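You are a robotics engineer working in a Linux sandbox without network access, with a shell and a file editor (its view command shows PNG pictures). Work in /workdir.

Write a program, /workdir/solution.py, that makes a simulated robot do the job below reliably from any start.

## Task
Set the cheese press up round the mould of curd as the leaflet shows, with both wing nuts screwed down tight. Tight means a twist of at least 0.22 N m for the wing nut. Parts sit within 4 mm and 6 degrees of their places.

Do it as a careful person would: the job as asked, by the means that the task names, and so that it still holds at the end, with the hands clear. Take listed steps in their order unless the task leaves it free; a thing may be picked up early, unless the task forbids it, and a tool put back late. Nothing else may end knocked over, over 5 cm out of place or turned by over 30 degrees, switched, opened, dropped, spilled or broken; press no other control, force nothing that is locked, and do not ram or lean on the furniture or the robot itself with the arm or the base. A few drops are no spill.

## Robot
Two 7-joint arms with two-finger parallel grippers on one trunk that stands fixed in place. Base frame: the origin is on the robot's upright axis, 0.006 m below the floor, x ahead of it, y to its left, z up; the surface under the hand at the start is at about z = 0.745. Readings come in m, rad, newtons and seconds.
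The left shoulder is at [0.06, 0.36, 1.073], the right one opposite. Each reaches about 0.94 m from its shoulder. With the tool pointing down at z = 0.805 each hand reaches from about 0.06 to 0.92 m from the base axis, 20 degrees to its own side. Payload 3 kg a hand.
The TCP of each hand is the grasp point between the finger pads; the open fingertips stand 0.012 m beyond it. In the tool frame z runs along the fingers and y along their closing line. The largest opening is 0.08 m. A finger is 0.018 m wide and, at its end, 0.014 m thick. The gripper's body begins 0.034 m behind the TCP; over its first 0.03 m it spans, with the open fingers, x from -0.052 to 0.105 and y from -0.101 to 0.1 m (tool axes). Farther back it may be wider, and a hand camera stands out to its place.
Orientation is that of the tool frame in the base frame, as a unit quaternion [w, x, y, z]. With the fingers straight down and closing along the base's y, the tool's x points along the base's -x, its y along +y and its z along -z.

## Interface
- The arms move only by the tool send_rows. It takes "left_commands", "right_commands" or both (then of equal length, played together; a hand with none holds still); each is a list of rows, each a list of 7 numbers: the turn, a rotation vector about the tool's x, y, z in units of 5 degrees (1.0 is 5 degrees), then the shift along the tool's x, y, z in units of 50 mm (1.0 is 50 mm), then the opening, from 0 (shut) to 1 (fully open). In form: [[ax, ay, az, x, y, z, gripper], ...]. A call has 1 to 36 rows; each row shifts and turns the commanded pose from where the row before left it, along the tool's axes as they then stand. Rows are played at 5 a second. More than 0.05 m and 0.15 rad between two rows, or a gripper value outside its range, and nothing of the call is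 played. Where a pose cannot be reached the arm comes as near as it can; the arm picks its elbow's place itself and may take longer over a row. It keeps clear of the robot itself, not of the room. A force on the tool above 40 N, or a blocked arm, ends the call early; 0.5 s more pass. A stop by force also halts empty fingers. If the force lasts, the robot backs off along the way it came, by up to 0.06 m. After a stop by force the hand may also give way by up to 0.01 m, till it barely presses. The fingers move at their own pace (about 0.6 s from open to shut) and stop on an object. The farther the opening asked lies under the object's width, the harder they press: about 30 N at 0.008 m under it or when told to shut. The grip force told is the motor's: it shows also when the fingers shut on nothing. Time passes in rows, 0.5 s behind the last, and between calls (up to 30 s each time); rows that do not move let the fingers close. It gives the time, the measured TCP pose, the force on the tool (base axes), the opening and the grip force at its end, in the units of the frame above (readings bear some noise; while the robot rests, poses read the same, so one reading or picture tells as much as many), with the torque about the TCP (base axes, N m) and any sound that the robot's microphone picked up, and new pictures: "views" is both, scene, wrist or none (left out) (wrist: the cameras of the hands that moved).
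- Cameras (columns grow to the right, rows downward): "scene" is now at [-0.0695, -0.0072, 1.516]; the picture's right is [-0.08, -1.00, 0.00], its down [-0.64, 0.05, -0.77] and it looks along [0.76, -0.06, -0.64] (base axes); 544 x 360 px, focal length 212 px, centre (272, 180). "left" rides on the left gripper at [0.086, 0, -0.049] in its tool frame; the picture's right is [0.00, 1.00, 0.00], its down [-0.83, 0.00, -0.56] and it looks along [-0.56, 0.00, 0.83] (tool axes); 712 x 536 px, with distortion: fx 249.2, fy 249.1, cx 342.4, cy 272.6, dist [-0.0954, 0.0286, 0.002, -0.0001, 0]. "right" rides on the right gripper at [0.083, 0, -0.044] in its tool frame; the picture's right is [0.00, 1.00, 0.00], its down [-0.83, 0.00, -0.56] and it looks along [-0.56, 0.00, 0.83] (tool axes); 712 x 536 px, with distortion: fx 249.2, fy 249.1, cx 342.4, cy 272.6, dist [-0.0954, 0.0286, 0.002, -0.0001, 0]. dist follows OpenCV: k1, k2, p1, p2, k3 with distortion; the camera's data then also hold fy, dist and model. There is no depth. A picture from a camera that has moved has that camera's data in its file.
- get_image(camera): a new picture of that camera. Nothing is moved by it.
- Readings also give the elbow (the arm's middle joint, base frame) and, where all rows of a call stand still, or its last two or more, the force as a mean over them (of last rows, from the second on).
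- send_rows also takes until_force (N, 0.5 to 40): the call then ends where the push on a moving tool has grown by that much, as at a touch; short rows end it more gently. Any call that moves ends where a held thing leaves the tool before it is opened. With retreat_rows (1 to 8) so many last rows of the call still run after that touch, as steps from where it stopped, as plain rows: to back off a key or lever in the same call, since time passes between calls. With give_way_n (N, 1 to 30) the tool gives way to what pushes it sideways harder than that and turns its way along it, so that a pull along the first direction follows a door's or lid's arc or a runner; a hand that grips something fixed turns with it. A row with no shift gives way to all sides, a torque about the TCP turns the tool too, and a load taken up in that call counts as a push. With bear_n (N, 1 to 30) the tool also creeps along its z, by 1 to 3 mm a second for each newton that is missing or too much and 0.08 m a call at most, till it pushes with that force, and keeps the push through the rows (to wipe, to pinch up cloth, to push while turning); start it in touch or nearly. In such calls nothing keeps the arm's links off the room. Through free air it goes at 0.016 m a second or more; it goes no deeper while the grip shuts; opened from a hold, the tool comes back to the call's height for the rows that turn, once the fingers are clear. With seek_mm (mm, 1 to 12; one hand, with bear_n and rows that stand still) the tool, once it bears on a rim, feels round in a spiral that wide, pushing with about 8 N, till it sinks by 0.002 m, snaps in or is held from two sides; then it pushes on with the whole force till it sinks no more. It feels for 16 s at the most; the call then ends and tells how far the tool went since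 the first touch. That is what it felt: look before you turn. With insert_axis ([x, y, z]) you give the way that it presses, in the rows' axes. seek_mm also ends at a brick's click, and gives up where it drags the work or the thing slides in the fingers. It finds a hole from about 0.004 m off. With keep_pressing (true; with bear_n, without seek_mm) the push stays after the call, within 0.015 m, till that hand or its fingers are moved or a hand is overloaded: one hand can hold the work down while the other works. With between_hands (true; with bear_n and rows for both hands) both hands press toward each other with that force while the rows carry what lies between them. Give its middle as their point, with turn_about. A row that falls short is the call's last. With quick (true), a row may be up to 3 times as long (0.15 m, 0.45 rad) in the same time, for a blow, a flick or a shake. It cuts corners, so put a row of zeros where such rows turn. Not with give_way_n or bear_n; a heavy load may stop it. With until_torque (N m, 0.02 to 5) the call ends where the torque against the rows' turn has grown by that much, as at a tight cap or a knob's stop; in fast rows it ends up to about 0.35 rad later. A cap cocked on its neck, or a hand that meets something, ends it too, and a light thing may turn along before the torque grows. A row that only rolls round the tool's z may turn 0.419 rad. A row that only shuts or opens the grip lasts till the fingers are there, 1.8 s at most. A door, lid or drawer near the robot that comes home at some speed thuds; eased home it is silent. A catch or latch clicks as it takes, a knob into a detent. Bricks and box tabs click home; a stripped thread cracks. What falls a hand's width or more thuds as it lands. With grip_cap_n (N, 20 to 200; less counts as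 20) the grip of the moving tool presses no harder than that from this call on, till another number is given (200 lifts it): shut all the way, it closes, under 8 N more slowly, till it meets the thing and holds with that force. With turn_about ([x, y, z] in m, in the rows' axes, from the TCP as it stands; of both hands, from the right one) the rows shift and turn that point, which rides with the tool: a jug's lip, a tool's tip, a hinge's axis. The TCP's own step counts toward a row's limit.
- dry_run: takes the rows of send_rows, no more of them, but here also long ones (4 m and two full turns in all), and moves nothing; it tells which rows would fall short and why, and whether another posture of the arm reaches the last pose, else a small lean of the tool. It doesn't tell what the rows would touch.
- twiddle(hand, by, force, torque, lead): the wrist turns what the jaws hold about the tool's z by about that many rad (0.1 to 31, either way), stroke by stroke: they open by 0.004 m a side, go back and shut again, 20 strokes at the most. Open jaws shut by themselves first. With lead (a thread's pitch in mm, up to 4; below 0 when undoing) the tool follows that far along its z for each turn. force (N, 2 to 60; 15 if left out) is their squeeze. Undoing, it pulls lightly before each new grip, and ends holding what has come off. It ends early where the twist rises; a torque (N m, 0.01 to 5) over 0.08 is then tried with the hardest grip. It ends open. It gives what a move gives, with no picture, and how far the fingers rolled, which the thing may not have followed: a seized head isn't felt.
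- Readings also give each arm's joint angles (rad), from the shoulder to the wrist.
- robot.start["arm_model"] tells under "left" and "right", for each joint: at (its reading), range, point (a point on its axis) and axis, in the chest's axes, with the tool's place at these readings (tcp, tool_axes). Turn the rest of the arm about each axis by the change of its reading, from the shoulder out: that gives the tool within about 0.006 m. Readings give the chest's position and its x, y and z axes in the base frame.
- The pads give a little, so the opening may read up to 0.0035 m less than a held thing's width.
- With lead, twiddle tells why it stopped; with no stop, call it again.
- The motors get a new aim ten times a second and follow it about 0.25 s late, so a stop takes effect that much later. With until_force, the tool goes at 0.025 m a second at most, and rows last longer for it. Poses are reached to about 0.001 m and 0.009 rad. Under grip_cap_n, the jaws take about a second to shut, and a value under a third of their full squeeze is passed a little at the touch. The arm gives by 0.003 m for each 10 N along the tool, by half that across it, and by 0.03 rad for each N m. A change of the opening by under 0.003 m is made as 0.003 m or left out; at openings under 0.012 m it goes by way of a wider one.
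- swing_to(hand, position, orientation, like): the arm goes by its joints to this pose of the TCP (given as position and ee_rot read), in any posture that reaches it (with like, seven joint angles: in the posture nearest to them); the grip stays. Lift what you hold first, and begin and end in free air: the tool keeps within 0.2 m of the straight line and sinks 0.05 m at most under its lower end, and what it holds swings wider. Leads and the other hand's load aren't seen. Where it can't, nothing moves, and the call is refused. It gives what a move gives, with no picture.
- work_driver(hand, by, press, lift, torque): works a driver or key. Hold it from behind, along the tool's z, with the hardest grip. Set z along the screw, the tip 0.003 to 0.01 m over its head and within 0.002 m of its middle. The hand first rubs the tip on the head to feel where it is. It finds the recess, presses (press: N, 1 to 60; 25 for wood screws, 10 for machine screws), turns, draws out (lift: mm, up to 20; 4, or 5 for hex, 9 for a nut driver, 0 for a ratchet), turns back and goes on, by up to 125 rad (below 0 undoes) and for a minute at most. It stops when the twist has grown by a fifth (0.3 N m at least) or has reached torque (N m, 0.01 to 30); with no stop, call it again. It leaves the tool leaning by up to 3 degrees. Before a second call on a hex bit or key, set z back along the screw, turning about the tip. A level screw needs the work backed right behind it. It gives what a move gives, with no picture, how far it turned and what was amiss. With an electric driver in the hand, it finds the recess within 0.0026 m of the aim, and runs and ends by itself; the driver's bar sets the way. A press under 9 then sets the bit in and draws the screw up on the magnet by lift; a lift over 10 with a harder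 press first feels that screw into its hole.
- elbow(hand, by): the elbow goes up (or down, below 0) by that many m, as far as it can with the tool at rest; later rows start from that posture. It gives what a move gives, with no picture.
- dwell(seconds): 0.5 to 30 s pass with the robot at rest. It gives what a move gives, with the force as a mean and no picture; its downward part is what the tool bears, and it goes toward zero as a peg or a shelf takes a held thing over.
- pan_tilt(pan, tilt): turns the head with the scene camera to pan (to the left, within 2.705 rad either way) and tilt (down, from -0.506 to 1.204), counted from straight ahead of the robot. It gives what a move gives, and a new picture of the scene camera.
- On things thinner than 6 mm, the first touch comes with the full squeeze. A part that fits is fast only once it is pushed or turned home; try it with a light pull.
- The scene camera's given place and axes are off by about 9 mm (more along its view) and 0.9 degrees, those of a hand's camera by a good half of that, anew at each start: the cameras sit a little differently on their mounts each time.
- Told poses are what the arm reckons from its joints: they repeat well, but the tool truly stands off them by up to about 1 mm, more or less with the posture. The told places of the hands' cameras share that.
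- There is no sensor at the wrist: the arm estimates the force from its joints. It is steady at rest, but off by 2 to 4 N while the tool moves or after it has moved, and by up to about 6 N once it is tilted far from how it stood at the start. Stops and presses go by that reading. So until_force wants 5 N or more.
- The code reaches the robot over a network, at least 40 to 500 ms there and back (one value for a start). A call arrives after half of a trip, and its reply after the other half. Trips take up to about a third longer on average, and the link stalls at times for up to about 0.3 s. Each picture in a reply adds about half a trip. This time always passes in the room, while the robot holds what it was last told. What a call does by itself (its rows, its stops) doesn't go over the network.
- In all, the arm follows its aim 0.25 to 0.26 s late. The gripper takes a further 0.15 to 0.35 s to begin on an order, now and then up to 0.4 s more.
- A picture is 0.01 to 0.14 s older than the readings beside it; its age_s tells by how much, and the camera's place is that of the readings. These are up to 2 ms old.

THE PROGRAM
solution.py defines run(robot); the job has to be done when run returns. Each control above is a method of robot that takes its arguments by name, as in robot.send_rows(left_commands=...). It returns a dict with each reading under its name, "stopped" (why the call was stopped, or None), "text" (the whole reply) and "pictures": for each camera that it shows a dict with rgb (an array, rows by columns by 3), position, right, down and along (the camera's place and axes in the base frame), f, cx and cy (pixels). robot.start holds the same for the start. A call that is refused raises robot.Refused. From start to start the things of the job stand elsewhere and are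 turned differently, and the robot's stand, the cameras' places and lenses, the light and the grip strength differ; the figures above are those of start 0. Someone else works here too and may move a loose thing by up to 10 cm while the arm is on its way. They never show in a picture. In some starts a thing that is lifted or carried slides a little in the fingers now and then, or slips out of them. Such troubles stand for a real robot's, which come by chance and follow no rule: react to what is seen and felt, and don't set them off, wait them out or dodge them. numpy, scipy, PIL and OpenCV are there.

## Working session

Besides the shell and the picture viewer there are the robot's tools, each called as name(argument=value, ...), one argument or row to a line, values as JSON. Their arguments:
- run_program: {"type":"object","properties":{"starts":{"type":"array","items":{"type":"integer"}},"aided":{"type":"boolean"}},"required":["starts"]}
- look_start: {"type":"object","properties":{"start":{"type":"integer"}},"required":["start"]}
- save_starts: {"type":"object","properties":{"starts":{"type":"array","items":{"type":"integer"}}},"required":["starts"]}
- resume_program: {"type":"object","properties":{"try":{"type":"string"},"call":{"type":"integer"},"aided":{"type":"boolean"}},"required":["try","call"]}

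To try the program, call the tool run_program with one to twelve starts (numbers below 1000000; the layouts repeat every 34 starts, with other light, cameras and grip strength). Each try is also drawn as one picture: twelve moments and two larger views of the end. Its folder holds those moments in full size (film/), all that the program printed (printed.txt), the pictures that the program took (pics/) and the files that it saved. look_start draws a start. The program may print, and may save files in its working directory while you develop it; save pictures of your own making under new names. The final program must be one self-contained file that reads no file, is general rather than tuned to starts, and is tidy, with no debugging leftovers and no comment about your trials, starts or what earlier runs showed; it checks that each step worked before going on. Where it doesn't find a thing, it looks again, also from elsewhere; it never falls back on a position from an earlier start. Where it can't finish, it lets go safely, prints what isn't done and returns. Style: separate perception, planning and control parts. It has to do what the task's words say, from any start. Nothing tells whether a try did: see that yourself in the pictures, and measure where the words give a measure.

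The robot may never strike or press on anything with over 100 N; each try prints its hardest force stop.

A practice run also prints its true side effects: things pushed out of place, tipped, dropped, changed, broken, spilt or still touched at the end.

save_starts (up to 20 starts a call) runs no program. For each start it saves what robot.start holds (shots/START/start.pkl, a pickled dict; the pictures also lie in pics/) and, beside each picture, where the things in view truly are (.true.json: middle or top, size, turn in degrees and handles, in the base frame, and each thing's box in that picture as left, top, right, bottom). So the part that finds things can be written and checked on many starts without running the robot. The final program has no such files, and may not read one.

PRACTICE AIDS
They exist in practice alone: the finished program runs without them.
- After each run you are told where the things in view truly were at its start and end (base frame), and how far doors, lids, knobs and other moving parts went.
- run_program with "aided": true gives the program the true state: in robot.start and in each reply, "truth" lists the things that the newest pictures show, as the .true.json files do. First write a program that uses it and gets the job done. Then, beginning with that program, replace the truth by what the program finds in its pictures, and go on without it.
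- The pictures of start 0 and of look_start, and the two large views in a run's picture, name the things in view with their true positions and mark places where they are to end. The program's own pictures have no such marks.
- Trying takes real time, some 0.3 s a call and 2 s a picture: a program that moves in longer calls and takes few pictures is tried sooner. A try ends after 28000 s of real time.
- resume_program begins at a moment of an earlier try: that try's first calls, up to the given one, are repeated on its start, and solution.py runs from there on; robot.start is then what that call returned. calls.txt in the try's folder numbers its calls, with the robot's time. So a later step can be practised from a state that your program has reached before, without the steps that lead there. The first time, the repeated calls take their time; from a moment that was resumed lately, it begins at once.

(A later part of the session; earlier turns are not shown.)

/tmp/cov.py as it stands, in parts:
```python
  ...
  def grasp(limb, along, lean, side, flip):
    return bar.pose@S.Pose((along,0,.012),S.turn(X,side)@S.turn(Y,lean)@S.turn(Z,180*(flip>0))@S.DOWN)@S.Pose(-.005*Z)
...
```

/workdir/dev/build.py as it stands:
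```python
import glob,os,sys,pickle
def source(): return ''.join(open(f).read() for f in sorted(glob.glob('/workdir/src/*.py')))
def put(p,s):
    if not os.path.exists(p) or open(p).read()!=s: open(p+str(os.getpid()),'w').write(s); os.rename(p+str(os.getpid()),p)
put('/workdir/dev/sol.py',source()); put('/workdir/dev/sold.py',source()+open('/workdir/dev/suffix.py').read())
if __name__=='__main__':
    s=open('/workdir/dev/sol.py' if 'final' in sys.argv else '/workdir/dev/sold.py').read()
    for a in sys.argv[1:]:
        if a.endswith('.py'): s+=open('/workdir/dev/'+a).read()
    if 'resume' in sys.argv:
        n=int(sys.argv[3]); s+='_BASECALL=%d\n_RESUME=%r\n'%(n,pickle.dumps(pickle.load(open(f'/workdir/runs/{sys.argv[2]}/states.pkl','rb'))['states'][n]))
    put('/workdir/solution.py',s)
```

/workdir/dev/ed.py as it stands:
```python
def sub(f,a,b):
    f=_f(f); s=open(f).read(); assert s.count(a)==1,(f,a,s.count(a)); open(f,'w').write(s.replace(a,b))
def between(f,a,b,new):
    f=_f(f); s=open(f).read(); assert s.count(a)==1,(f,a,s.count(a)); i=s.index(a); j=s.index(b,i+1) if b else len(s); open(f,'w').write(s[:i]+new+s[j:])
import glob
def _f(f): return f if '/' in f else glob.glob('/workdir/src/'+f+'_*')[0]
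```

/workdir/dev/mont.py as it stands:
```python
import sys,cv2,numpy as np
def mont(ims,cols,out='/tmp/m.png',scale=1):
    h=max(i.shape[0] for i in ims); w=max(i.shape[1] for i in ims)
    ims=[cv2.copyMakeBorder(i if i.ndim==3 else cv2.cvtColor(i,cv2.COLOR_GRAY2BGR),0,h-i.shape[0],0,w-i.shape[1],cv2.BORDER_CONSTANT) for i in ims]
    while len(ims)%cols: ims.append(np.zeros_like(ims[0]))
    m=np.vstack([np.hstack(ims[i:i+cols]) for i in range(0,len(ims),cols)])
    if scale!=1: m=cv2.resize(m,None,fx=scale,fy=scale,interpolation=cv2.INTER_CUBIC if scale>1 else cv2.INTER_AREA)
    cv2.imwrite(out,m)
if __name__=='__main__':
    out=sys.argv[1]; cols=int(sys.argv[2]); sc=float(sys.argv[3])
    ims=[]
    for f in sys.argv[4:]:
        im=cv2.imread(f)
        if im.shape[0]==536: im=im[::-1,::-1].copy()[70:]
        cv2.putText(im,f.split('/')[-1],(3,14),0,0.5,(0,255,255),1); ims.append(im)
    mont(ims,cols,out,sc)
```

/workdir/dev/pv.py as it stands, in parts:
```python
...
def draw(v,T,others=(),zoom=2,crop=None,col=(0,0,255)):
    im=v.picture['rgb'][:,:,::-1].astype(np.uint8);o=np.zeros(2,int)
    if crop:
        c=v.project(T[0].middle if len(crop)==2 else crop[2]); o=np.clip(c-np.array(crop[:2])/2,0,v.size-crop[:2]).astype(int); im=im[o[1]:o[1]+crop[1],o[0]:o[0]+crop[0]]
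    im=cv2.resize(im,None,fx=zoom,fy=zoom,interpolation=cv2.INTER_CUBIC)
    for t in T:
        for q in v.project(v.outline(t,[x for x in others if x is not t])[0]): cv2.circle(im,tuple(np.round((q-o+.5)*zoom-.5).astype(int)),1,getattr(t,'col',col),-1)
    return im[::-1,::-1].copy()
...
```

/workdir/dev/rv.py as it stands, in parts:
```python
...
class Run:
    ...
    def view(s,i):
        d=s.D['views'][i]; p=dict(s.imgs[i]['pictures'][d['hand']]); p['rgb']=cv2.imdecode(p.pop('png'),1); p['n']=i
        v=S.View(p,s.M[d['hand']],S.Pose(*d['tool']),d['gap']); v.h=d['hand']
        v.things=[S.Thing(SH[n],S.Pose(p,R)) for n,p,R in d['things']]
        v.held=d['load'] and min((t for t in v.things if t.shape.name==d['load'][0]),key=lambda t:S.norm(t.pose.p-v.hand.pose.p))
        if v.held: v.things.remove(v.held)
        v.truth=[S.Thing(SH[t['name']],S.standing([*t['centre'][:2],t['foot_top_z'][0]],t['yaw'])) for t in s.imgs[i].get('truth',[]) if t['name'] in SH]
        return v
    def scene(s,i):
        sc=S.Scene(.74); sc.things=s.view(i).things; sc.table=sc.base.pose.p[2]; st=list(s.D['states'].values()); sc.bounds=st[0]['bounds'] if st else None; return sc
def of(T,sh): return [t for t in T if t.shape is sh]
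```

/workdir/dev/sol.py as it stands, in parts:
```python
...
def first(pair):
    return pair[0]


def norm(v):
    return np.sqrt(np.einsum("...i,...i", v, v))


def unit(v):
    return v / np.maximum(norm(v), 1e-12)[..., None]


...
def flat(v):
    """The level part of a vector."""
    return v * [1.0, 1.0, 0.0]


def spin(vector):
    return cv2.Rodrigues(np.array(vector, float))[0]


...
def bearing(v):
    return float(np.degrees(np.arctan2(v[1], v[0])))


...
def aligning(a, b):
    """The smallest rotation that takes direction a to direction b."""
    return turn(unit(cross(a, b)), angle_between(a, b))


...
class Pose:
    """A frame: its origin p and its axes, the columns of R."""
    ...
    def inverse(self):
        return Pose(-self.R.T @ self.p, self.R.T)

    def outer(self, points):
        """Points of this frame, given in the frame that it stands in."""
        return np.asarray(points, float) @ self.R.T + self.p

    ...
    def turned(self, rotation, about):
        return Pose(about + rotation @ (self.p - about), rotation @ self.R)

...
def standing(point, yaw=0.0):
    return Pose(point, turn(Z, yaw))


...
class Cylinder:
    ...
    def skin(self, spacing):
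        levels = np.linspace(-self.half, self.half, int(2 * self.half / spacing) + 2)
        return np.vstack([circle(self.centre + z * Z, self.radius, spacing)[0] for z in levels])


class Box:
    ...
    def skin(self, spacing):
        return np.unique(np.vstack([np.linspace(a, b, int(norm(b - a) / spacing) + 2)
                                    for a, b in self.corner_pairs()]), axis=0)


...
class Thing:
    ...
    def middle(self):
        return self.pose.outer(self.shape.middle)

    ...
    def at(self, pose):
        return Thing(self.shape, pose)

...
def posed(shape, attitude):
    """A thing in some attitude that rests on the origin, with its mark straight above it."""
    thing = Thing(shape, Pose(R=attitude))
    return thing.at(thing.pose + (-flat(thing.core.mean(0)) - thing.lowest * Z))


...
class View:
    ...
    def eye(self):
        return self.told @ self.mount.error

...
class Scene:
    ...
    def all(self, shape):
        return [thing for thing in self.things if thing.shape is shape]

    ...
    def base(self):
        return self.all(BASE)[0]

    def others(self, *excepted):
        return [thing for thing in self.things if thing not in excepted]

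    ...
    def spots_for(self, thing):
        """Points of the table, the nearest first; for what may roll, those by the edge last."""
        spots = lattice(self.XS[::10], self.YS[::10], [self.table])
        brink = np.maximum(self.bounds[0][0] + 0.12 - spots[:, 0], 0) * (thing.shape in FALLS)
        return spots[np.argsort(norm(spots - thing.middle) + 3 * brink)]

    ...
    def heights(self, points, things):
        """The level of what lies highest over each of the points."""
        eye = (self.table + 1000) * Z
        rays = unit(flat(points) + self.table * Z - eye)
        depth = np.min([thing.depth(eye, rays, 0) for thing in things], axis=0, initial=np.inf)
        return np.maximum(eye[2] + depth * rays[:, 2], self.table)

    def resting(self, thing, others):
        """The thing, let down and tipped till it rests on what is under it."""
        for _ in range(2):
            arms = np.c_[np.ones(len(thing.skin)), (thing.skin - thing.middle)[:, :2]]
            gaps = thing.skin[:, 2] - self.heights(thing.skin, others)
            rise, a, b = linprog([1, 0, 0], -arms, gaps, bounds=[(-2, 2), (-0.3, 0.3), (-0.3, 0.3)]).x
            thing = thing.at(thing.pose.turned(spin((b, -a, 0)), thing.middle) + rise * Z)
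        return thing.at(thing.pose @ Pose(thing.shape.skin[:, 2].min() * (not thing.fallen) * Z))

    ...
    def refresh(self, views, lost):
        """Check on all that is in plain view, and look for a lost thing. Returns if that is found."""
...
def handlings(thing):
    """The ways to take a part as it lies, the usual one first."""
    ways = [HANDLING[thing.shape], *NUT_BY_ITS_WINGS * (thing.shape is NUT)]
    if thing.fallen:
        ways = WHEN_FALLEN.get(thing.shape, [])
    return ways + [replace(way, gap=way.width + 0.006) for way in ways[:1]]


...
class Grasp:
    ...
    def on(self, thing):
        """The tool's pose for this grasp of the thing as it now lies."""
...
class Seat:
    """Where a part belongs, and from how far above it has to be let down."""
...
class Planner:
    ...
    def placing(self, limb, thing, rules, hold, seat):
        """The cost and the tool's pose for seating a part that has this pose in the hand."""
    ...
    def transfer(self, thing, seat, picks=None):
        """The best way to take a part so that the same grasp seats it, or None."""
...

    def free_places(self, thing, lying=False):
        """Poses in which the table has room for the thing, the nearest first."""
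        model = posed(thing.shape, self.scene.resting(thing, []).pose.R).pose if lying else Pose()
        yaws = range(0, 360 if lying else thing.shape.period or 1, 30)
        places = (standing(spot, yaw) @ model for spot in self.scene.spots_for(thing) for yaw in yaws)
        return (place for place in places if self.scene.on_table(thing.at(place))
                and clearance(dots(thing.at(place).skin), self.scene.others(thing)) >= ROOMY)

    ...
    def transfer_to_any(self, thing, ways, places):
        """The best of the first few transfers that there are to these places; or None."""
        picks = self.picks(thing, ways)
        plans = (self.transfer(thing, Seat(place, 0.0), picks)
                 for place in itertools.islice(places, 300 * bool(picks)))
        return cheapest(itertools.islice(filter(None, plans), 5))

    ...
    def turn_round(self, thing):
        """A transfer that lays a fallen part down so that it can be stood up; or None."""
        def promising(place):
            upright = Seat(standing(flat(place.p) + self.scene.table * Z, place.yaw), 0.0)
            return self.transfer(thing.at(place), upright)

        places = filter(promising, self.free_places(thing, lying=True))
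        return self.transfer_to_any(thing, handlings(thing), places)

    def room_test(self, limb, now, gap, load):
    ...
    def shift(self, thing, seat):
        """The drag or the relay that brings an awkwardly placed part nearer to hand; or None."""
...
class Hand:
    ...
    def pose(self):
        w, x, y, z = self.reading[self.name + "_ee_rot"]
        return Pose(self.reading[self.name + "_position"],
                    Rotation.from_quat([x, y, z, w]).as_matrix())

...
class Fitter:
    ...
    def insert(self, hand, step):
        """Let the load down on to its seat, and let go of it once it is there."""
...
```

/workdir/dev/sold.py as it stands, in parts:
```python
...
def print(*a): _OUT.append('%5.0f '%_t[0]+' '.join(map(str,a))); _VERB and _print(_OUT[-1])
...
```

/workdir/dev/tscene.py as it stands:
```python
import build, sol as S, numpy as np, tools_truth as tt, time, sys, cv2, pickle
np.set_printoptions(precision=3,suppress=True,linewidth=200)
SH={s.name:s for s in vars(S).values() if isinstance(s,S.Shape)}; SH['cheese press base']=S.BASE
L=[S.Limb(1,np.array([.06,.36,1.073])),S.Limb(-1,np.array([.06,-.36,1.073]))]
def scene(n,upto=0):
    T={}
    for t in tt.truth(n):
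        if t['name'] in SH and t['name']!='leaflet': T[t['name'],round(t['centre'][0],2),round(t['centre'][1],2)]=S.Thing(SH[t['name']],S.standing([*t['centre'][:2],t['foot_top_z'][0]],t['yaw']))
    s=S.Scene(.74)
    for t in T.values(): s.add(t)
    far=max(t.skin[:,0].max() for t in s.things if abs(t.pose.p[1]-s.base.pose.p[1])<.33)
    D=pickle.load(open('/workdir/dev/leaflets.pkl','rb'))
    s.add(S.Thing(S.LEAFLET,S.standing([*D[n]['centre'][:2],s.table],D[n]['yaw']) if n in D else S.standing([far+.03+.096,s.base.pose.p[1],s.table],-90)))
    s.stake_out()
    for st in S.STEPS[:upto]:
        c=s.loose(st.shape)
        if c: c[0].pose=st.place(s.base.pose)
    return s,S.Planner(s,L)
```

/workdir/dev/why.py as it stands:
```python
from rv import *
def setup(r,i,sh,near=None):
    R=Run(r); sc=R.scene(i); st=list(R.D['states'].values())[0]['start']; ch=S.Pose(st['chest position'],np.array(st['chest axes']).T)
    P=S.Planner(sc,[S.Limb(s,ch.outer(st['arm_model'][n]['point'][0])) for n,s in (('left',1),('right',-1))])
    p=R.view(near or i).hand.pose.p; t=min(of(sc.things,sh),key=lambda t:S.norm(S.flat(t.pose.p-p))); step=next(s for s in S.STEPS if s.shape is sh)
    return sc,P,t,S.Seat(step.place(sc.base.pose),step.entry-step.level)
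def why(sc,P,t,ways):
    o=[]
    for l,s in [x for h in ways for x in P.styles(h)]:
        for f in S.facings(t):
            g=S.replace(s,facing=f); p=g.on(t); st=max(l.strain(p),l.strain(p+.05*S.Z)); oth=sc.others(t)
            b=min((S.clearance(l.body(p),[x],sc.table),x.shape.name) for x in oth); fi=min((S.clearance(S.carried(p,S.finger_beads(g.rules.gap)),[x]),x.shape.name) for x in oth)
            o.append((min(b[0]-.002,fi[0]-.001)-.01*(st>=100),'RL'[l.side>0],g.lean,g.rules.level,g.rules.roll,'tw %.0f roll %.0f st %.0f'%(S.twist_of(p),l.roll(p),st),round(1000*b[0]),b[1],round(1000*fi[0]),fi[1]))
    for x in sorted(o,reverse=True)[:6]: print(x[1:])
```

View /tmp/m.png

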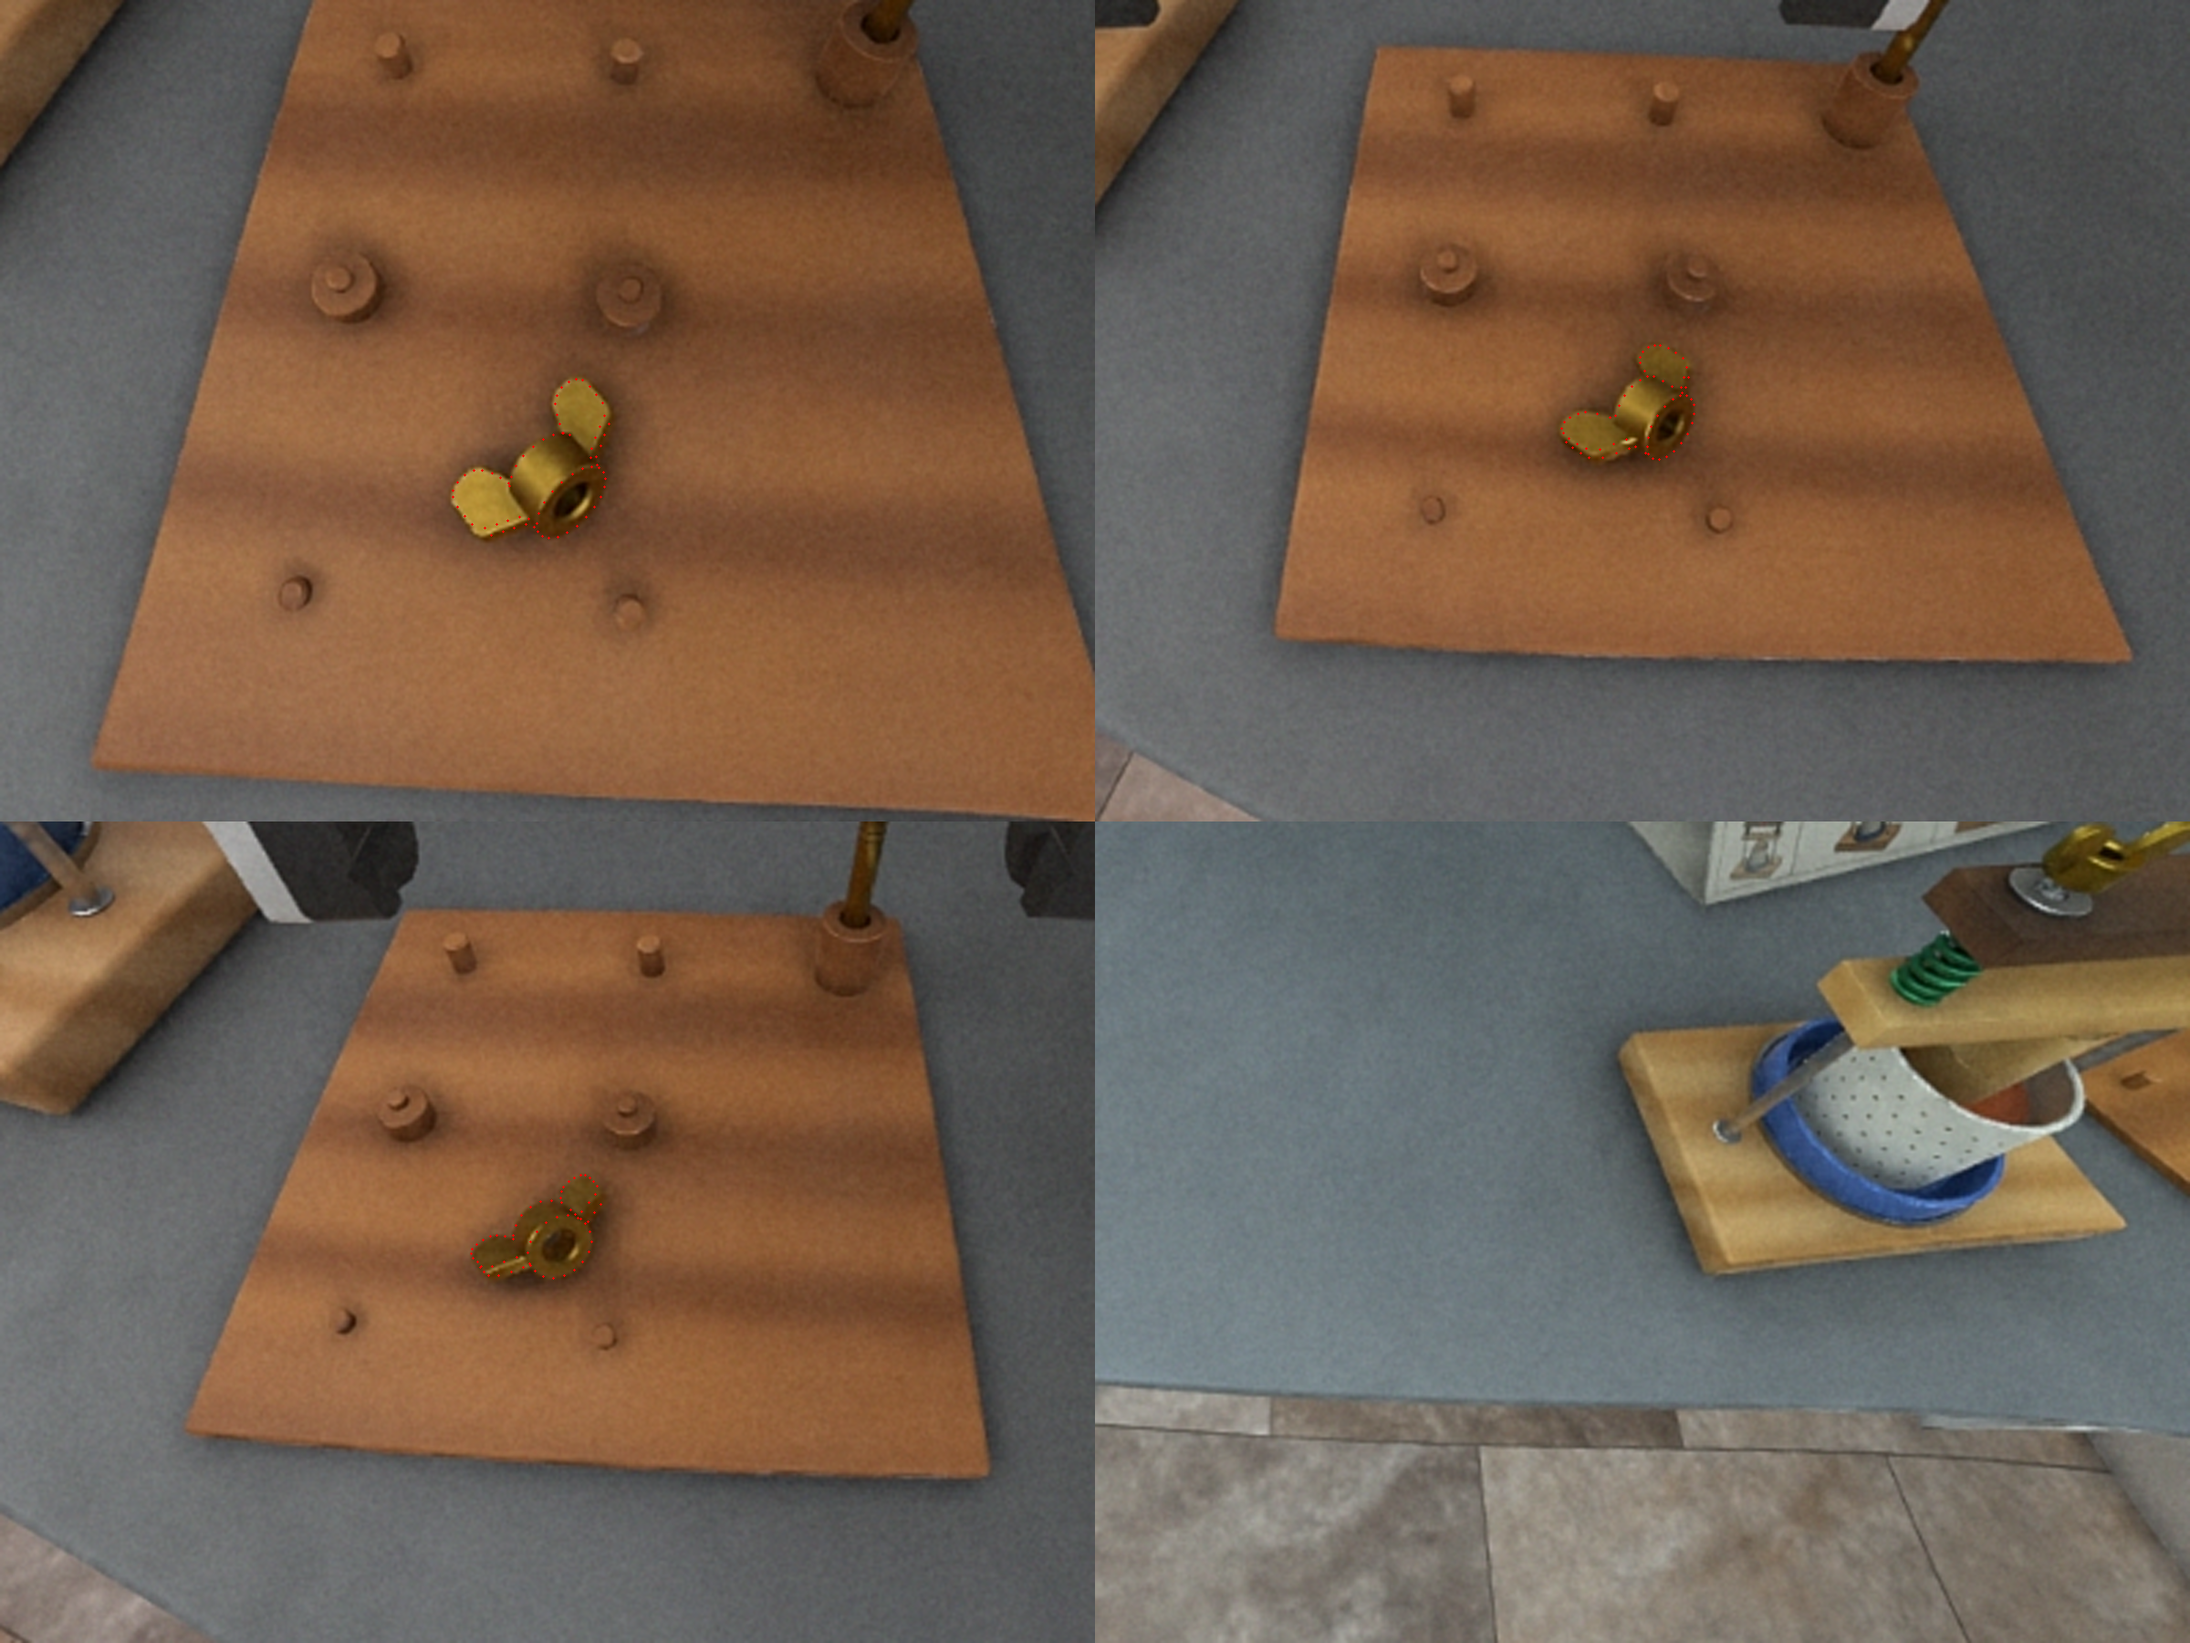

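```bash
cd /workdir/dev && cat > /tmp/a.py <<'E'
import sys; sys.path.insert(0,'/workdir/dev')
from why import *
import itertools
sc,P,t,seat=setup('025_start28',221,S.NUT); t=[x for x in sc.all(S.NUT) if x.fallen][0]
picks=P.picks(t,S.handlings(t))
t0=time.time()
for place in itertools.islice(P.free_places(t,lying=True),30):
    up=S.Seat(S.standing(S.flat(place.p)+sc.table*S.Z,place.yaw),0.0)
    pr=P.transfer(t.at(place),up)
    cs=[P.placing(l,t,g.rules,g.on(t).inverse()@t.pose,S.Seat(place,0))[0] for c,l,g in picks]
    print(place.p-[0,0,sc.table],round(place.tilt),round(S.bearing(place.R[:,2])),t.at(place).fallen,pr and round(pr.cost,1),np.round(cs,1),'%.1f'%(time.time()-t0))
E
python /tmp/a.py; grep -n "def posed" -A8 ../src/*.py; grep -n "def fallen" -A4 ../src/*.py
```

```text
[ 0.76 -0.49  0.01] 121 58 True None [  2.5   2.6 105.8 105.8] 0.2
[ 0.76 -0.49  0.01] 121 88 True None [107.3 108.  110.2 110.1] 0.2
[ 0.76 -0.49  0.01] 121 118 True None [  0.4 122.  105.9 105.8] 0.3
[ 0.77 -0.48  0.01] 121 148 True None [  0.1 121.5 124.  106. ] 0.4
[ 0.77 -0.48  0.01] 121 178 True None [  0.2 107.6   4.3   4.2] 0.5
[ 0.77 -0.48  0.01] 121 -152 True None [0.3 0.3 4.1 4.7] 0.6
[ 0.76 -0.47  0.01] 121 -122 True None [2.3 2.2 4.1 5.4] 0.7
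[ 0.76 -0.47  0.01] 121 -92 True None [108.  107.1   4.  123.5] 0.8
[ 0.76 -0.47  0.01] 121 -62 True None [122.1   0.4   4.8 124.4] 0.9
[ 0.75 -0.48  0.01] 121 -32 True None [121.5   0.1 124.1 125.3] 1.0
[ 0.75 -0.48  0.01] 121 -2 True None [108.2   0.2 124.4 124.7] 1.1
[ 0.75 -0.48  0.01] 121 28 True None [  0.3   0.3 123.3 123.4] 1.1
[ 0.84 -0.33  0.01] 121 58 True None [106.  106.1 125.6 125.6] 1.2
[ 0.85 -0.32  0.01] 121 178 True None [  1.4   2.1 123.4 122.7] 1.3
[ 0.85 -0.32  0.01] 121 -152 True None [105.1 105.2 108.4 108.5] 1.4
[ 0.83 -0.32  0.01] 121 -32 True None [122.5 104.7 127.  128.6] 1.4
[ 0.83 -0.32  0.01] 121 -2 True None [  2.1   1.4 128.  128.7] 1.5
[ 0.83 -0.32  0.01] 121 28 True None [105.1 105.  127.5 127.6] 1.6
[ 0.84 -0.29  0.01] 121 58 True None [  2.    2.1 126.  126. ] 1.6
[ 0.84 -0.29  0.01] 121 88 True None [  1.8   2.  123.5 123.4] 1.7
[ 0.84 -0.29  0.01] 121 118 True None [  1.6 121.9 123.  122.8] 1.8
[ 0.85 -0.28  0.01] 121 148 True None [104.  122.4 106.7 105.7] 1.9
[ 0.85 -0.28  0.01] 121 178 True None [  1.2   2.  107.7 106.6] 2.0
[ 0.85 -0.28  0.01] 121 -152 True None [  1.8   1.9 106.8 106.8] 2.1
[ 0.84 -0.27  0.01] 121 -122 True None [  1.6   1.5 108.9 109.5] 2.2
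[ 0.84 -0.27  0.01] 121 -92 True None [1.6 1.3 4.6 5.8] 2.3
[ 0.84 -0.27  0.01] 121 -62 True None [122.2   1.4 124.8 126.6] 2.3
[ 0.83 -0.28  0.01] 121 -32 True None [122.8 104.1 127.  128.7] 2.4
[ 0.83 -0.28  0.01] 121 -2 True None [  2.6   1.8 128.1 128.9] 2.5
[ 0.83 -0.28  0.01] 121 28 True None [  2.1   2.  127.7 127.9] 2.6
../src/a_geometry.py:340:def posed(shape, attitude):
../src/a_geometry.py-341-    """A thing in some attitude that rests on the origin, with its mark straight above it."""
../src/a_geometry.py-342-    thing = Thing(shape, Pose(R=attitude))
../src/a_geometry.py-343-    return thing.at(thing.pose + (-flat(thing.core.mean(0)) - thing.lowest * Z))
../src/a_geometry.py-344-
../src/a_geometry.py-345-
../src/a_geometry.py-346-def same_looks(shape, pose):
../src/a_geometry.py-347-    """The poses in which a part looks and fits as it does in this one."""
../src/a_geometry.py-348-    return [pose @ standing((0, 0, 0), yaw) for yaw in range(0, 360, shape.period or 15)]
../src/a_geometry.py:320:    def fallen(self):
../src/a_geometry.py-321-        return self.pose.tilt > 55
../src/a_geometry.py-322-
../src/a_geometry.py-323-    def at(self, pose):
../src/a_geometry.py-324-        return Thing(self.shape, pose)
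```

```bash
cd /workdir/dev && cat > /tmp/a.py <<'E'
import sys; sys.path.insert(0,'/workdir/dev')
from why import *
import itertools,collections
sc,P,t,seat=setup('025_start28',221,S.NUT); t=[x for x in sc.all(S.NUT) if x.fallen][0]
print(sc.bounds, sc.base.pose.p)
picks=P.picks(t,S.handlings(t))
t0=time.time(); n=0; D=collections.defaultdict(list)
for place in P.free_places(t,lying=True):
    n+=1
    if n%5: continue
    up=S.Seat(S.standing(S.flat(place.p)+sc.table*S.Z,place.yaw),0.0)
    pr=P.transfer(t.at(place),up)
    if pr:
        cs=[P.placing(l,t,g.rules,g.on(t).inverse()@t.pose,S.Seat(place,0))[0] for c,l,g in picks]
        D[tuple(np.round(t.at(place).middle[:2],2))].append((round(S.bearing(place.R[:,2])),pr.limb.side,pr.grasp.lean,round(pr.cost,1),round(min(cs))))
print(n,time.time()-t0)
for k in list(D)[:40]: print(*k,D[k])
E
python /tmp/a.py
```

```text
(array([ 0.62, -0.55,  0.74]), array([1.16, 0.36, 1.  ])) [ 0.7  -0.02  0.74]
2207 29.846142768859863
```

```bash
cd /workdir/dev && cat > /tmp/a.py <<'E'
import sys; sys.path.insert(0,'/workdir/dev')
from why import *
import itertools,collections
sc,P,t,seat=setup('025_start28',221,S.NUT); t=[x for x in sc.all(S.NUT) if x.fallen][0]
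model=S.posed(t.shape,sc.resting(t,[]).pose.R).pose
print(model.R, model.p)
for yaw in range(0,360,30):
    place=S.standing((.7,.28,sc.table),yaw)@model; x=t.at(place)
    up=S.Seat(S.standing(S.flat(place.p)+sc.table*S.Z,place.yaw),0.0)
    pk=P.picks(x,S.handlings(x)[:1])
    print(round(S.bearing(place.R[:,2])),[(g.lean,round(c),round(P.placing(l,x,g.rules,g.on(x).inverse()@x.pose,up)[0])) for c,l,g in pk if abs(g.lean)<80])
E
python /tmp/a.py; (timeout 400 python falltest.py 1 12)
```

```text
[[-0.85  0.27  0.45]
 [ 0.53  0.44  0.73]
 [ 0.    0.85 -0.52]] [-0.   -0.01  0.01]
58 [(-78, 2, 122), (-72, 3, 118)]
88 [(-78, 2, 122), (-72, 3, 118)]
118 [(-78, 3, 121), (-72, 4, 119)]
148 []
178 []
-152 []
-122 [(-78, 2, 122), (-72, 3, 118)]
-92 []
-62 []
-32 []
-2 []
28 [(-78, 3, 123)]
17 press spring tilt 108 head 25: [R lean-84 tilts 24/10 room 11/30 c3.4 way 13 -> 90, 20+0s] [R lean60 tilts 29/50 room 3/23 c5.1 way 11 -> 0, 4+0s] ok 2.3
14 gauge pin tilt 86 head -80: [R lean60 tilts 26/59 room 13/27 c3.0 way 13 -> 0, 2+0s] ok 0.0
25 gauge pin tilt 82 head 16: [R lean-78 tilts 3/8 room 26/30 c2.4 way 13 -> 86, 11+0s] [R lean66 tilts 20/65 room 8/18 c5.0 way 13 -> 0, 3+0s] ok 0.8
15 pusher block tilt 90 head 4: [L lean-36 tilts 54/36 room 8/24 c2.5 way 13 -> 0, 2+0s] ok 0.1
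25 pusher block tilt 90 head -104: [L lean-36 tilts 54/36 room 8/24 c2.4 way 13 -> 0, 2+1s] ok 0.1
24 pusher block tilt 90 head -101: [L lean-36 tilts 54/36 room 8/24 c2.4 way 13 -> 0, 3+0s] ok 0.2
17 press spring tilt 90 head 75: [R lean-90 tilts 0/0 room 10/16 c4.4 way 13 -> 90, 19+0s] [R lean60 tilts 29/50 room 3/23 c5.1 way 11 -> 0, 4+0s] ok 2.3
2 press spring tilt 90 head 4: [R lean-90 tilts 0/0 room 9/30 c3.9 way 13 -> 90, 14+0s] [R lean66 tilts 23/57 room 15/15 c4.6 way 13 -> 0, 3+0s] ok 2.5
28 press spring tilt 90 head -37: [R lean66 tilts 23/56 room 6/15 c4.9 way 13 -> 0, 5+1s] ok 2.3
27 wing nut tilt 90 head -161: [L lean66 tilts 23/46 room 18/13 c3.8 way 33 -> 0, 2+3s] ok 1.2
16 pusher block tilt 90 head 80: [L lean66 tilts 23/65 room 24/18 c2.1 way 13 -> 0, 2+1s] ok 0.2
20 pusher block tilt 90 head -149: [L lean66 tilts 23/65 room 24/18 c2.8 way 13 -> 0, 3+0s] ok 0.2
```

```bash
cd /workdir/dev && python - <<'E'
from ed import *
sub('e','''    def free_places(self, thing, lying=False):
        """Poses in which the table has room for the thing, the nearest first."""
        model = posed(thing.shape, self.scene.resting(thing, []).pose.R).pose if lying else Pose()
        yaws = range(0, 360 if lying else thing.shape.period or 1, 30)
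        places = (standing(spot, yaw) @ model for spot in self.scene.spots_for(thing) for yaw in yaws)
''','''    def free_places(self, thing, attitude=np.eye(3)):
        """Poses in which the table has room for the thing, the nearest first."""
        model = posed(thing.shape, attitude)
        places = (standing(spot, yaw) @ model.pose for spot in self.scene.spots_for(thing)
                  for yaw in range(0, 360 if model.fallen else thing.shape.period or 1, 30))
''')
sub('e','''        places = filter(promising, self.free_places(thing, lying=True))
        return self.transfer_to_any(thing, handlings(thing), places)
''','''        axis = thing.pose.R[:, 2]
        places = self.free_places(thing, aligning(axis, unit(flat(axis))) @ thing.pose.R)
        return self.transfer_to_any(thing, handlings(thing), filter(promising, places))
''')
E
cat > /tmp/a.py <<'E'
import sys; sys.path.insert(0,'/workdir/dev')
from why import *
sc,P,t,seat=setup('025_start28',221,S.NUT); t=[x for x in sc.all(S.NUT) if x.fallen][0]
for _ in range(4):
    if not t.fallen: break
    t0=time.time(); d=P.shift(t,seat)
    if not d: print('none',time.time()-t0); break
    g=d.grasp.on(t); hold=g.inverse()@t.pose; c,e=P.placing(d.limb,t,d.grasp.rules,hold,d.seat); t.pose=e@hold
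    print(d.limb.side,d.grasp.lean,d.grasp.rules.roll,d.grasp.rules.gap,180-g.tilt,180-e.tilt,d.cost,t.pose.p,t.pose.tilt,time.time()-t0)
    t.pose=sc.resting(t,sc.others(t)).pose
E
python /tmp/a.py
```

```text
-1 -90 90 0.027999999999999997 27.553605391893996 0.0 4.569039632416032 [ 0.77 -0.53  0.74] 90.00000000000013 5.760755300521851
-1 110 0 0.048 11.548401638366215 19.999999999996334 3.0844569638583392 [ 0.77 -0.47  0.74] 90.0000000000003 5.102223873138428
-1 -90 0 0.048 31.53231847771508 0.0 2.0762597301360866 [ 0.81 -0.53  0.74] 90.00000000000092 8.328383207321167
-1 100 0 0.048 21.53230843389275 9.999999999939291 2.802684272350883 [ 0.77 -0.53  0.74] 90.00000000000274 1.7922916412353516
```

```bash
cd /workdir; sed -n 1,350p src/a_geometry.py
```

```text
"""Set the cheese press up round the mould of curd, in the order of its leaflet.

Tray, mould, follower, pusher, pressure bar, springs, top bar, washers, wing nuts, gauge pin.

The file has five parts: geometry, the shapes of the things, perception, planning and control.
Lengths are in metres and angles in degrees, unless a name says otherwise.
"""
import heapq
import itertools
from contextlib import contextmanager, suppress
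from dataclasses import dataclass, replace
from functools import cached_property, lru_cache

import cv2
import numpy as np
from scipy.optimize import differential_evolution, least_squares, linprog
from scipy.spatial.transform import Rotation

# =====================================================================================
# Geometry
# =====================================================================================

X, Y, Z = np.eye(3)


def first(pair):
    return pair[0]


def norm(v):
    return np.sqrt(np.einsum("...i,...i", v, v))


def unit(v):
    return v / np.maximum(norm(v), 1e-12)[..., None]


def cross(a, b):
    return np.array([a[1] * b[2] - a[2] * b[1], a[2] * b[0] - a[0] * b[2], a[0] * b[1] - a[1] * b[0]])


def flat(v):
    """The level part of a vector."""
    return v * [1.0, 1.0, 0.0]


def spin(vector):
    return cv2.Rodrigues(np.array(vector, float))[0]


def turn(axis, degrees):
    return spin(np.radians(degrees) * np.asarray(axis, float))


def rotvec(matrix):
    return Rotation.from_matrix(matrix).as_rotvec()


def bearing(v):
    return float(np.degrees(np.arctan2(v[1], v[0])))


def heading(degrees):
    return np.array([np.cos(np.radians(degrees)), np.sin(np.radians(degrees)), 0.0])


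def wrap(degrees, period=360.0):
    return (degrees + period / 2) % period - period / 2


def angle_between(a, b):
    return float(np.degrees(np.arccos(np.clip(unit(a) @ unit(b), -1, 1))))


def aligning(a, b):
    """The smallest rotation that takes direction a to direction b."""
    return turn(unit(cross(a, b)), angle_between(a, b))


def axes_of(y, z):
    """The axes with this z, and with their y as near to this one as can be."""
    x = unit(cross(y, z))
    return np.array([x, cross(z, x), z]).T


def lattice(*axes):
    return np.stack(np.meshgrid(*axes, indexing="ij"), -1).reshape(-1, len(axes))


def span(half, step):
    n = int(round(half / step))
    return np.arange(-n, n + 1) * step


class Pose:
    """A frame: its origin p and its axes, the columns of R."""

    def __init__(self, p=(0, 0, 0), R=None):
        self.p = np.array(p, float)
        self.R = np.eye(3) if R is None else R

    def __matmul__(self, other):
        return Pose(self.p + self.R @ other.p, self.R @ other.R)

    def __add__(self, shift):
        return Pose(self.p + shift, self.R)

    def inverse(self):
        return Pose(-self.R.T @ self.p, self.R.T)

    def outer(self, points):
        """Points of this frame, given in the frame that it stands in."""
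        return np.asarray(points, float) @ self.R.T + self.p

    def inner(self, points):
        return (np.asarray(points, float) - self.p) @ self.R

    def turned(self, rotation, about):
        return Pose(about + rotation @ (self.p - about), rotation @ self.R)

    def angle_to(self, other):
        return float(np.degrees(norm(rotvec(self.R.T @ other.R))))

    @property
    def yaw(self):
        return bearing(self.R[:, 0])

    @property
    def tilt(self):
        return angle_between(self.R[:, 2], Z)


def standing(point, yaw=0.0):
    return Pose(point, turn(Z, yaw))


def segment(a, b, spacing, trim=0.05):
    """Points along a straight edge, with their tangents."""
    count = int(np.clip(norm(b - a) / spacing, 2, 40))
    shares = trim + (1 - 2 * trim) * (np.arange(count) + 0.5) / count
    return a + shares[:, None] * (b - a), np.tile(unit(b - a), (count, 1))


def circle(centre, radius, spacing):
    """Points along a level circle, with their tangents."""
    count = int(np.clip(2 * np.pi * radius / spacing, 12, 90))
    a = 2 * np.pi * (np.arange(count) + 0.5) / count
    out = np.stack([np.cos(a), np.sin(a), 0 * a], -1)
    return centre + radius * out, np.cross(Z, out)


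def joined(pieces):
    return tuple(np.concatenate(column) for column in zip(*pieces))


def slab_crossing(start, step, half):
    """Where the lines start + t * step enter and leave the band within +-half."""
    step = np.where(abs(step) < 1e-12, 1e-12, step)
    a, b = (-half - start) / step, (half - start) / step
    return np.minimum(a, b), np.maximum(a, b)


def outside_distance(excess):
    """Signed distance to a solid, from how far a point lies beyond it along each axis."""
    return norm(np.maximum(excess, 0)) + np.minimum(excess.max(-1), 0)


class Cylinder:
    """An upright cylinder. One without a colour is not looked for in pictures."""

    def __init__(self, radius, low, high, colour=None, x=0.0, y=0.0):
        self.radius, self.half, self.colour = radius, (high - low) / 2, colour
        self.centre = np.array([x, y, (low + high) / 2])

    def distance(self, points):
        q = points - self.centre
        return outside_distance(
            np.stack([norm(q[..., :2]) - self.radius, abs(q[..., 2]) - self.half], -1))

    def crossing(self, eye, points, grow):
        o, d = eye - self.centre, points - eye
        a = (d[..., :2] ** 2).sum(-1) + 1e-14
        b = d[..., :2] @ o[:2] / a
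        root = np.sqrt(np.maximum(b * b - (o[:2] @ o[:2] - (self.radius + grow) ** 2) / a, 0))
        enter, leave = slab_crossing(o[2], d[..., 2], self.half + grow)
        return np.maximum(enter, -b - root), np.minimum(leave, -b + root)

    def edges(self, eye, spacing):
        up = self.half * Z
        found = [circle(self.centre + s * up, self.radius, spacing) for s in (-1, 1)]
        away = flat(eye - self.centre)
        if norm(away) > 1.5 * self.radius:
            opening = np.degrees(np.arccos(self.radius / norm(away)))
            for s in (-1, 1):
                side = self.centre + self.radius * heading(bearing(away) + s * opening)
                found.append(segment(side - up, side + up, spacing))
        return found

    def skin(self, spacing):
        levels = np.linspace(-self.half, self.half, int(2 * self.half / spacing) + 2)
        return np.vstack([circle(self.centre + z * Z, self.radius, spacing)[0] for z in levels])


class Box:
    """A box round a frame's origin. One without a colour is not looked for in pictures."""

    def __init__(self, size, centre, colour=None, R=None):
        self.half, self.frame, self.colour = np.array(size) / 2, Pose(centre, R), colour

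    def distance(self, points):
        return outside_distance(abs(self.frame.inner(points)) - self.half)

    def crossing(self, eye, points, grow):
        o = self.frame.inner(eye)
        enter, leave = slab_crossing(o, self.frame.inner(points) - o, self.half + grow)
        return enter.max(-1), leave.min(-1)

    def corner_pairs(self):
        for axis, signs in itertools.product(range(3), lattice([-1, 1], [-1, 1])):
            yield [self.frame.outer(np.insert(signs, axis, end) * self.half) for end in (-1, 1)]

    def edges(self, eye, spacing):
        return [segment(a, b, spacing) for a, b in self.corner_pairs() if norm(b - a) > spacing]

    def skin(self, spacing):
        return np.unique(np.vstack([np.linspace(a, b, int(norm(b - a) / spacing) + 2)
                                    for a, b in self.corner_pairs()]), axis=0)


class Plate:
    """An upright plate with a convex outline (x, z)."""

    def __init__(self, outline, thickness, colour):
        self.faces = np.array([np.insert(outline, 1, y, axis=1) for y in (-thickness / 2, thickness / 2)])
        self.sides = np.roll(self.faces[0], -1, axis=0) - self.faces[0]
        self.normals, self.colour = np.vstack([unit(np.cross(self.sides, Y)), Y]).T, colour
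        reach = np.vstack(self.faces) @ self.normals
        self.half = np.ptp(reach, axis=0) / 2
        self.middle = reach.min(0) + self.half

    def distance(self, points):
        return (abs(points @ self.normals - self.middle) - self.half).max(-1)

    def crossing(self, eye, points, grow):
        enter, leave = slab_crossing(eye @ self.normals - self.middle, (points - eye) @ self.normals,
                                     self.half + grow)
        return enter.max(-1), leave.min(-1)

    def edges(self, eye, spacing):
        return [segment(corner, corner + side, spacing)
                for face in self.faces for corner, side in zip(face, self.sides)]

    def skin(self, spacing):
        return np.vstack(self.faces)


class Shape:
    """Solids, and level rings (centre, radius) that show on them, in a thing's own frame.

    That frame has its origin under the middle of the thing, z up and x along it.
    """

    def __init__(self, name, solids, rings=(), period=0, mark=None, crispness=0.8):
        self.name, self.solids, self.rings = name, solids, rings
        self.crispness = crispness  # the share of its outline that shows as edges in a picture
        self.mark = mark or solids[0]  # the solid whose colour gives the thing away
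        alike = [s for s in solids[1:] if s.colour == self.mark.colour]
        skins = [s.skin(0.01) for s in (self.mark, *alike)]
        self.core = np.vstack([0.8 * skin + 0.2 * skin.mean(0) for skin in skins])
        self.period = period  # the turn after which it looks the same; 0 if it is round
        self.skin = np.vstack([s.skin(0.015) for s in solids])
        self.height = self.skin[:, 2].max()
        self.middle = self.height / 2 * Z
        self.extent = norm(self.skin - self.middle).max()

    def distance(self, points):
        return np.min([s.distance(points) for s in self.solids], axis=0)

    def hides(self, eye, points, grow, upto=1.0, coloured=None):
        """Which of the sight lines from the eye to the points pass through the solids."""
        hidden = np.zeros(points.shape[:-1], bool)
        for solid in self.solids:
            if coloured in (None, bool(solid.colour)):
                enter, leave = solid.crossing(eye, points, grow)
                hidden |= np.maximum(enter, 0) < np.minimum(leave, upto)
        return hidden

    def outline(self, eye, spacing):
        """Points and tangents of the edges that an eye at this place sees."""
        pieces = [e for s in self.solids if s.colour for e in s.edges(eye, spacing)]
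        pieces += [circle(np.array(centre), radius, spacing) for centre, radius in self.rings]
        points, tangents = joined(pieces)
        seen = ~(self.hides(eye, points, -0.0001, coloured=True)
                 | self.hides(eye, points, 0.0008, upto=0.98, coloured=False))
        return points[seen], tangents[seen]


@dataclass(eq=False)
class Thing:
    shape: Shape
    pose: Pose

    @property
    def middle(self):
        return self.pose.outer(self.shape.middle)

    @property
    def skin(self):
        return self.pose.outer(self.shape.skin)

    @property
    def core(self):
        return self.pose.outer(self.shape.core)

    @property
    def lowest(self):
        return self.skin[:, 2].min()

    @property
    def fallen(self):
        return self.pose.tilt > 55

    def at(self, pose):
        return Thing(self.shape, pose)

    def distance(self, points):
        return self.shape.distance(self.pose.inner(points))

    def hides(self, eye, points, grow, upto=1.0, coloured=None):
        return self.shape.hides(self.pose.inner(eye), self.pose.inner(points), grow, upto, coloured)

    def depth(self, eye, rays, grow):
        """How far the rays run from the eye to the thing; without end for those that miss it."""
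        crossings = (solid.crossing(self.pose.inner(eye), self.pose.inner(eye + rays), grow)
                     for solid in self.shape.solids)
        return np.min([np.where((0 < enter) & (enter < leave), enter, np.inf)
                       for enter, leave in crossings], axis=0)


def posed(shape, attitude):
    """A thing in some attitude that rests on the origin, with its mark straight above it."""
    thing = Thing(shape, Pose(R=attitude))
    return thing.at(thing.pose + (-flat(thing.core.mean(0)) - thing.lowest * Z))


def same_looks(shape, pose):
    """The poses in which a part looks and fits as it does in this one."""
    return [pose @ standing((0, 0, 0), yaw) for yaw in range(0, 360, shape.period or 15)]
```

```bash
cd /workdir/dev && python - <<'E'
from ed import *
sub('d','''            arms = np.c_[np.ones(len(thing.skin)), (thing.skin - thing.middle)[:, :2]]
            gaps = thing.skin[:, 2] - self.heights(thing.skin, others)
            rise, a, b = linprog([1, 0, 0], -arms, gaps, bounds=[(-2, 2), (-0.3, 0.3), (-0.3, 0.3)]).x
            thing = thing.at(thing.pose.turned(spin((b, -a, 0)), thing.middle) + rise * Z)
''','''            balance = thing.pose.outer(0.9 * thing.shape.middle)
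            arms = np.c_[np.ones(len(thing.skin)), (thing.skin - balance)[:, :2]]
            gaps = thing.skin[:, 2] - self.heights(thing.skin, others)
            rise, a, b = linprog([1, 0, 0], -arms, gaps, bounds=[(-2, 2), *2 * [(-0.3, 0.3)]]).x
            thing = thing.at(thing.pose.turned(spin((b, -a, 0)), balance) + rise * Z)
''')
E
python /tmp/a.py
```

```text
-1 -90 90 0.027999999999999997 27.553605391893996 0.0 4.569039632416032 [ 0.77 -0.53  0.74] 90.00000000000013 5.829791307449341
-1 -48 0 0.048 41.99999999999682 28.000000000008527 5.117774639332905 [ 0.76 -0.52  0.74] 19.99999999999601 0.33616113662719727
```

```bash
cd /workdir/dev && cat > reloc.py <<'E'
from rv import *
CASES=[('025_start29',S.PUSHER,37),('025_start29',S.PUSHER,97),('025_start29',S.PUSHER,111),('025_start29',S.PUSHER,127),('025_start29',S.PUSHER,211),
('022_start1',None,76),('022_start9',None,90),('022_start11',None,92),('025_start23',S.NUT,179),('025_start21',S.NUT,241),('025_start28',S.BASE,94)]
out=[]
for r,sh,a in [CASES[int(i)] for i in sys.argv[1:]]:
    R=Run(r); sc=R.scene(a); after=R.view(a+13).things
    if sh is None:
        sh=max(sc.things,key=lambda t:min([S.norm(t.pose.p-x.pose.p) for x in of(after,t.shape)] or [0])).shape
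    p=R.view(a-1).hand.pose.p; t=min(sc.all(sh),key=lambda t:S.norm(t.pose.p-p)); p0=t.pose
    V=[R.view(i) for i in range(a,a+13)]
    for W in (V[:10],V):
        P={x:x.pose for x in sc.things}; t0=time.time(); ok=sc.refresh(W,t)
        print(r,a,sh.name,ok,'moved',1000*(t.pose.p-p0.p),'tilt %.0f head %.0f'%(t.pose.tilt,S.bearing(t.pose.R[:,2])),[x.shape.name for x in P if S.norm(x.pose.p-P[x].p)>.003],'%.0fs'%(time.time()-t0),flush=True)
    out+=[draw(v,[t],[],2,crop=(160,130)) for v in V[10:]]
mont(out,6)
E
timeout 560 python reloc.py 0 1 2 3 4 5 6 7
```

```text
025_start29 37 pusher block True moved [  -3.88   42.03 -101.29] tilt 89 head 48 ['pusher block'] 34s
025_start29 37 pusher block True moved [  -3.76   42.2  -100.28] tilt 90 head 48 [] 36s
025_start29 97 pusher block True moved [ -3.94  65.73 -91.56] tilt 89 head 64 ['pusher block'] 65s
025_start29 97 pusher block True moved [ -3.75  65.81 -90.51] tilt 90 head 64 [] 64s
025_start29 111 pusher block True moved [-26.04 -53.86  -0.96] tilt 89 head 65 ['pusher block'] 10s
025_start29 111 pusher block True moved [-26.18 -53.86   0.28] tilt 90 head 64 [] 12s
025_start29 127 pusher block True moved [-69.53  -2.69 -18.84] tilt 89 head -1 ['pusher block'] 43s
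025_start29 127 pusher block True moved [-69.28  -3.05 -17.55] tilt 90 head -1 [] 41s
025_start29 211 pusher block True moved [  76.74   33.03 -156.88] tilt 91 head -150 ['pusher block'] 10s
025_start29 211 pusher block True moved [  25.27    3.39 -156.97] tilt 90 head 30 ['pusher block'] 12s
022_start1 76 pusher block True moved [ 73.48  98.79 -23.98] tilt 89 head -102 ['pusher block'] 9s
022_start1 76 pusher block True moved [ 74.19  98.36 -23.21] tilt 90 head -103 [] 17s
022_start9 90 pusher block True moved [-11.46  39.87 -58.67] tilt 90 head 18 ['pusher block'] 7s
022_start9 90 pusher block True moved [-11.2   39.6  -58.53] tilt 90 head 19 [] 10s
022_start11 92 pusher block True moved [-48.3   82.76 -92.97] tilt 89 head 52 ['pusher block'] 8s
022_start11 92 pusher block True moved [-47.7   82.64 -91.69] tilt 90 head 52 [] 9s
```

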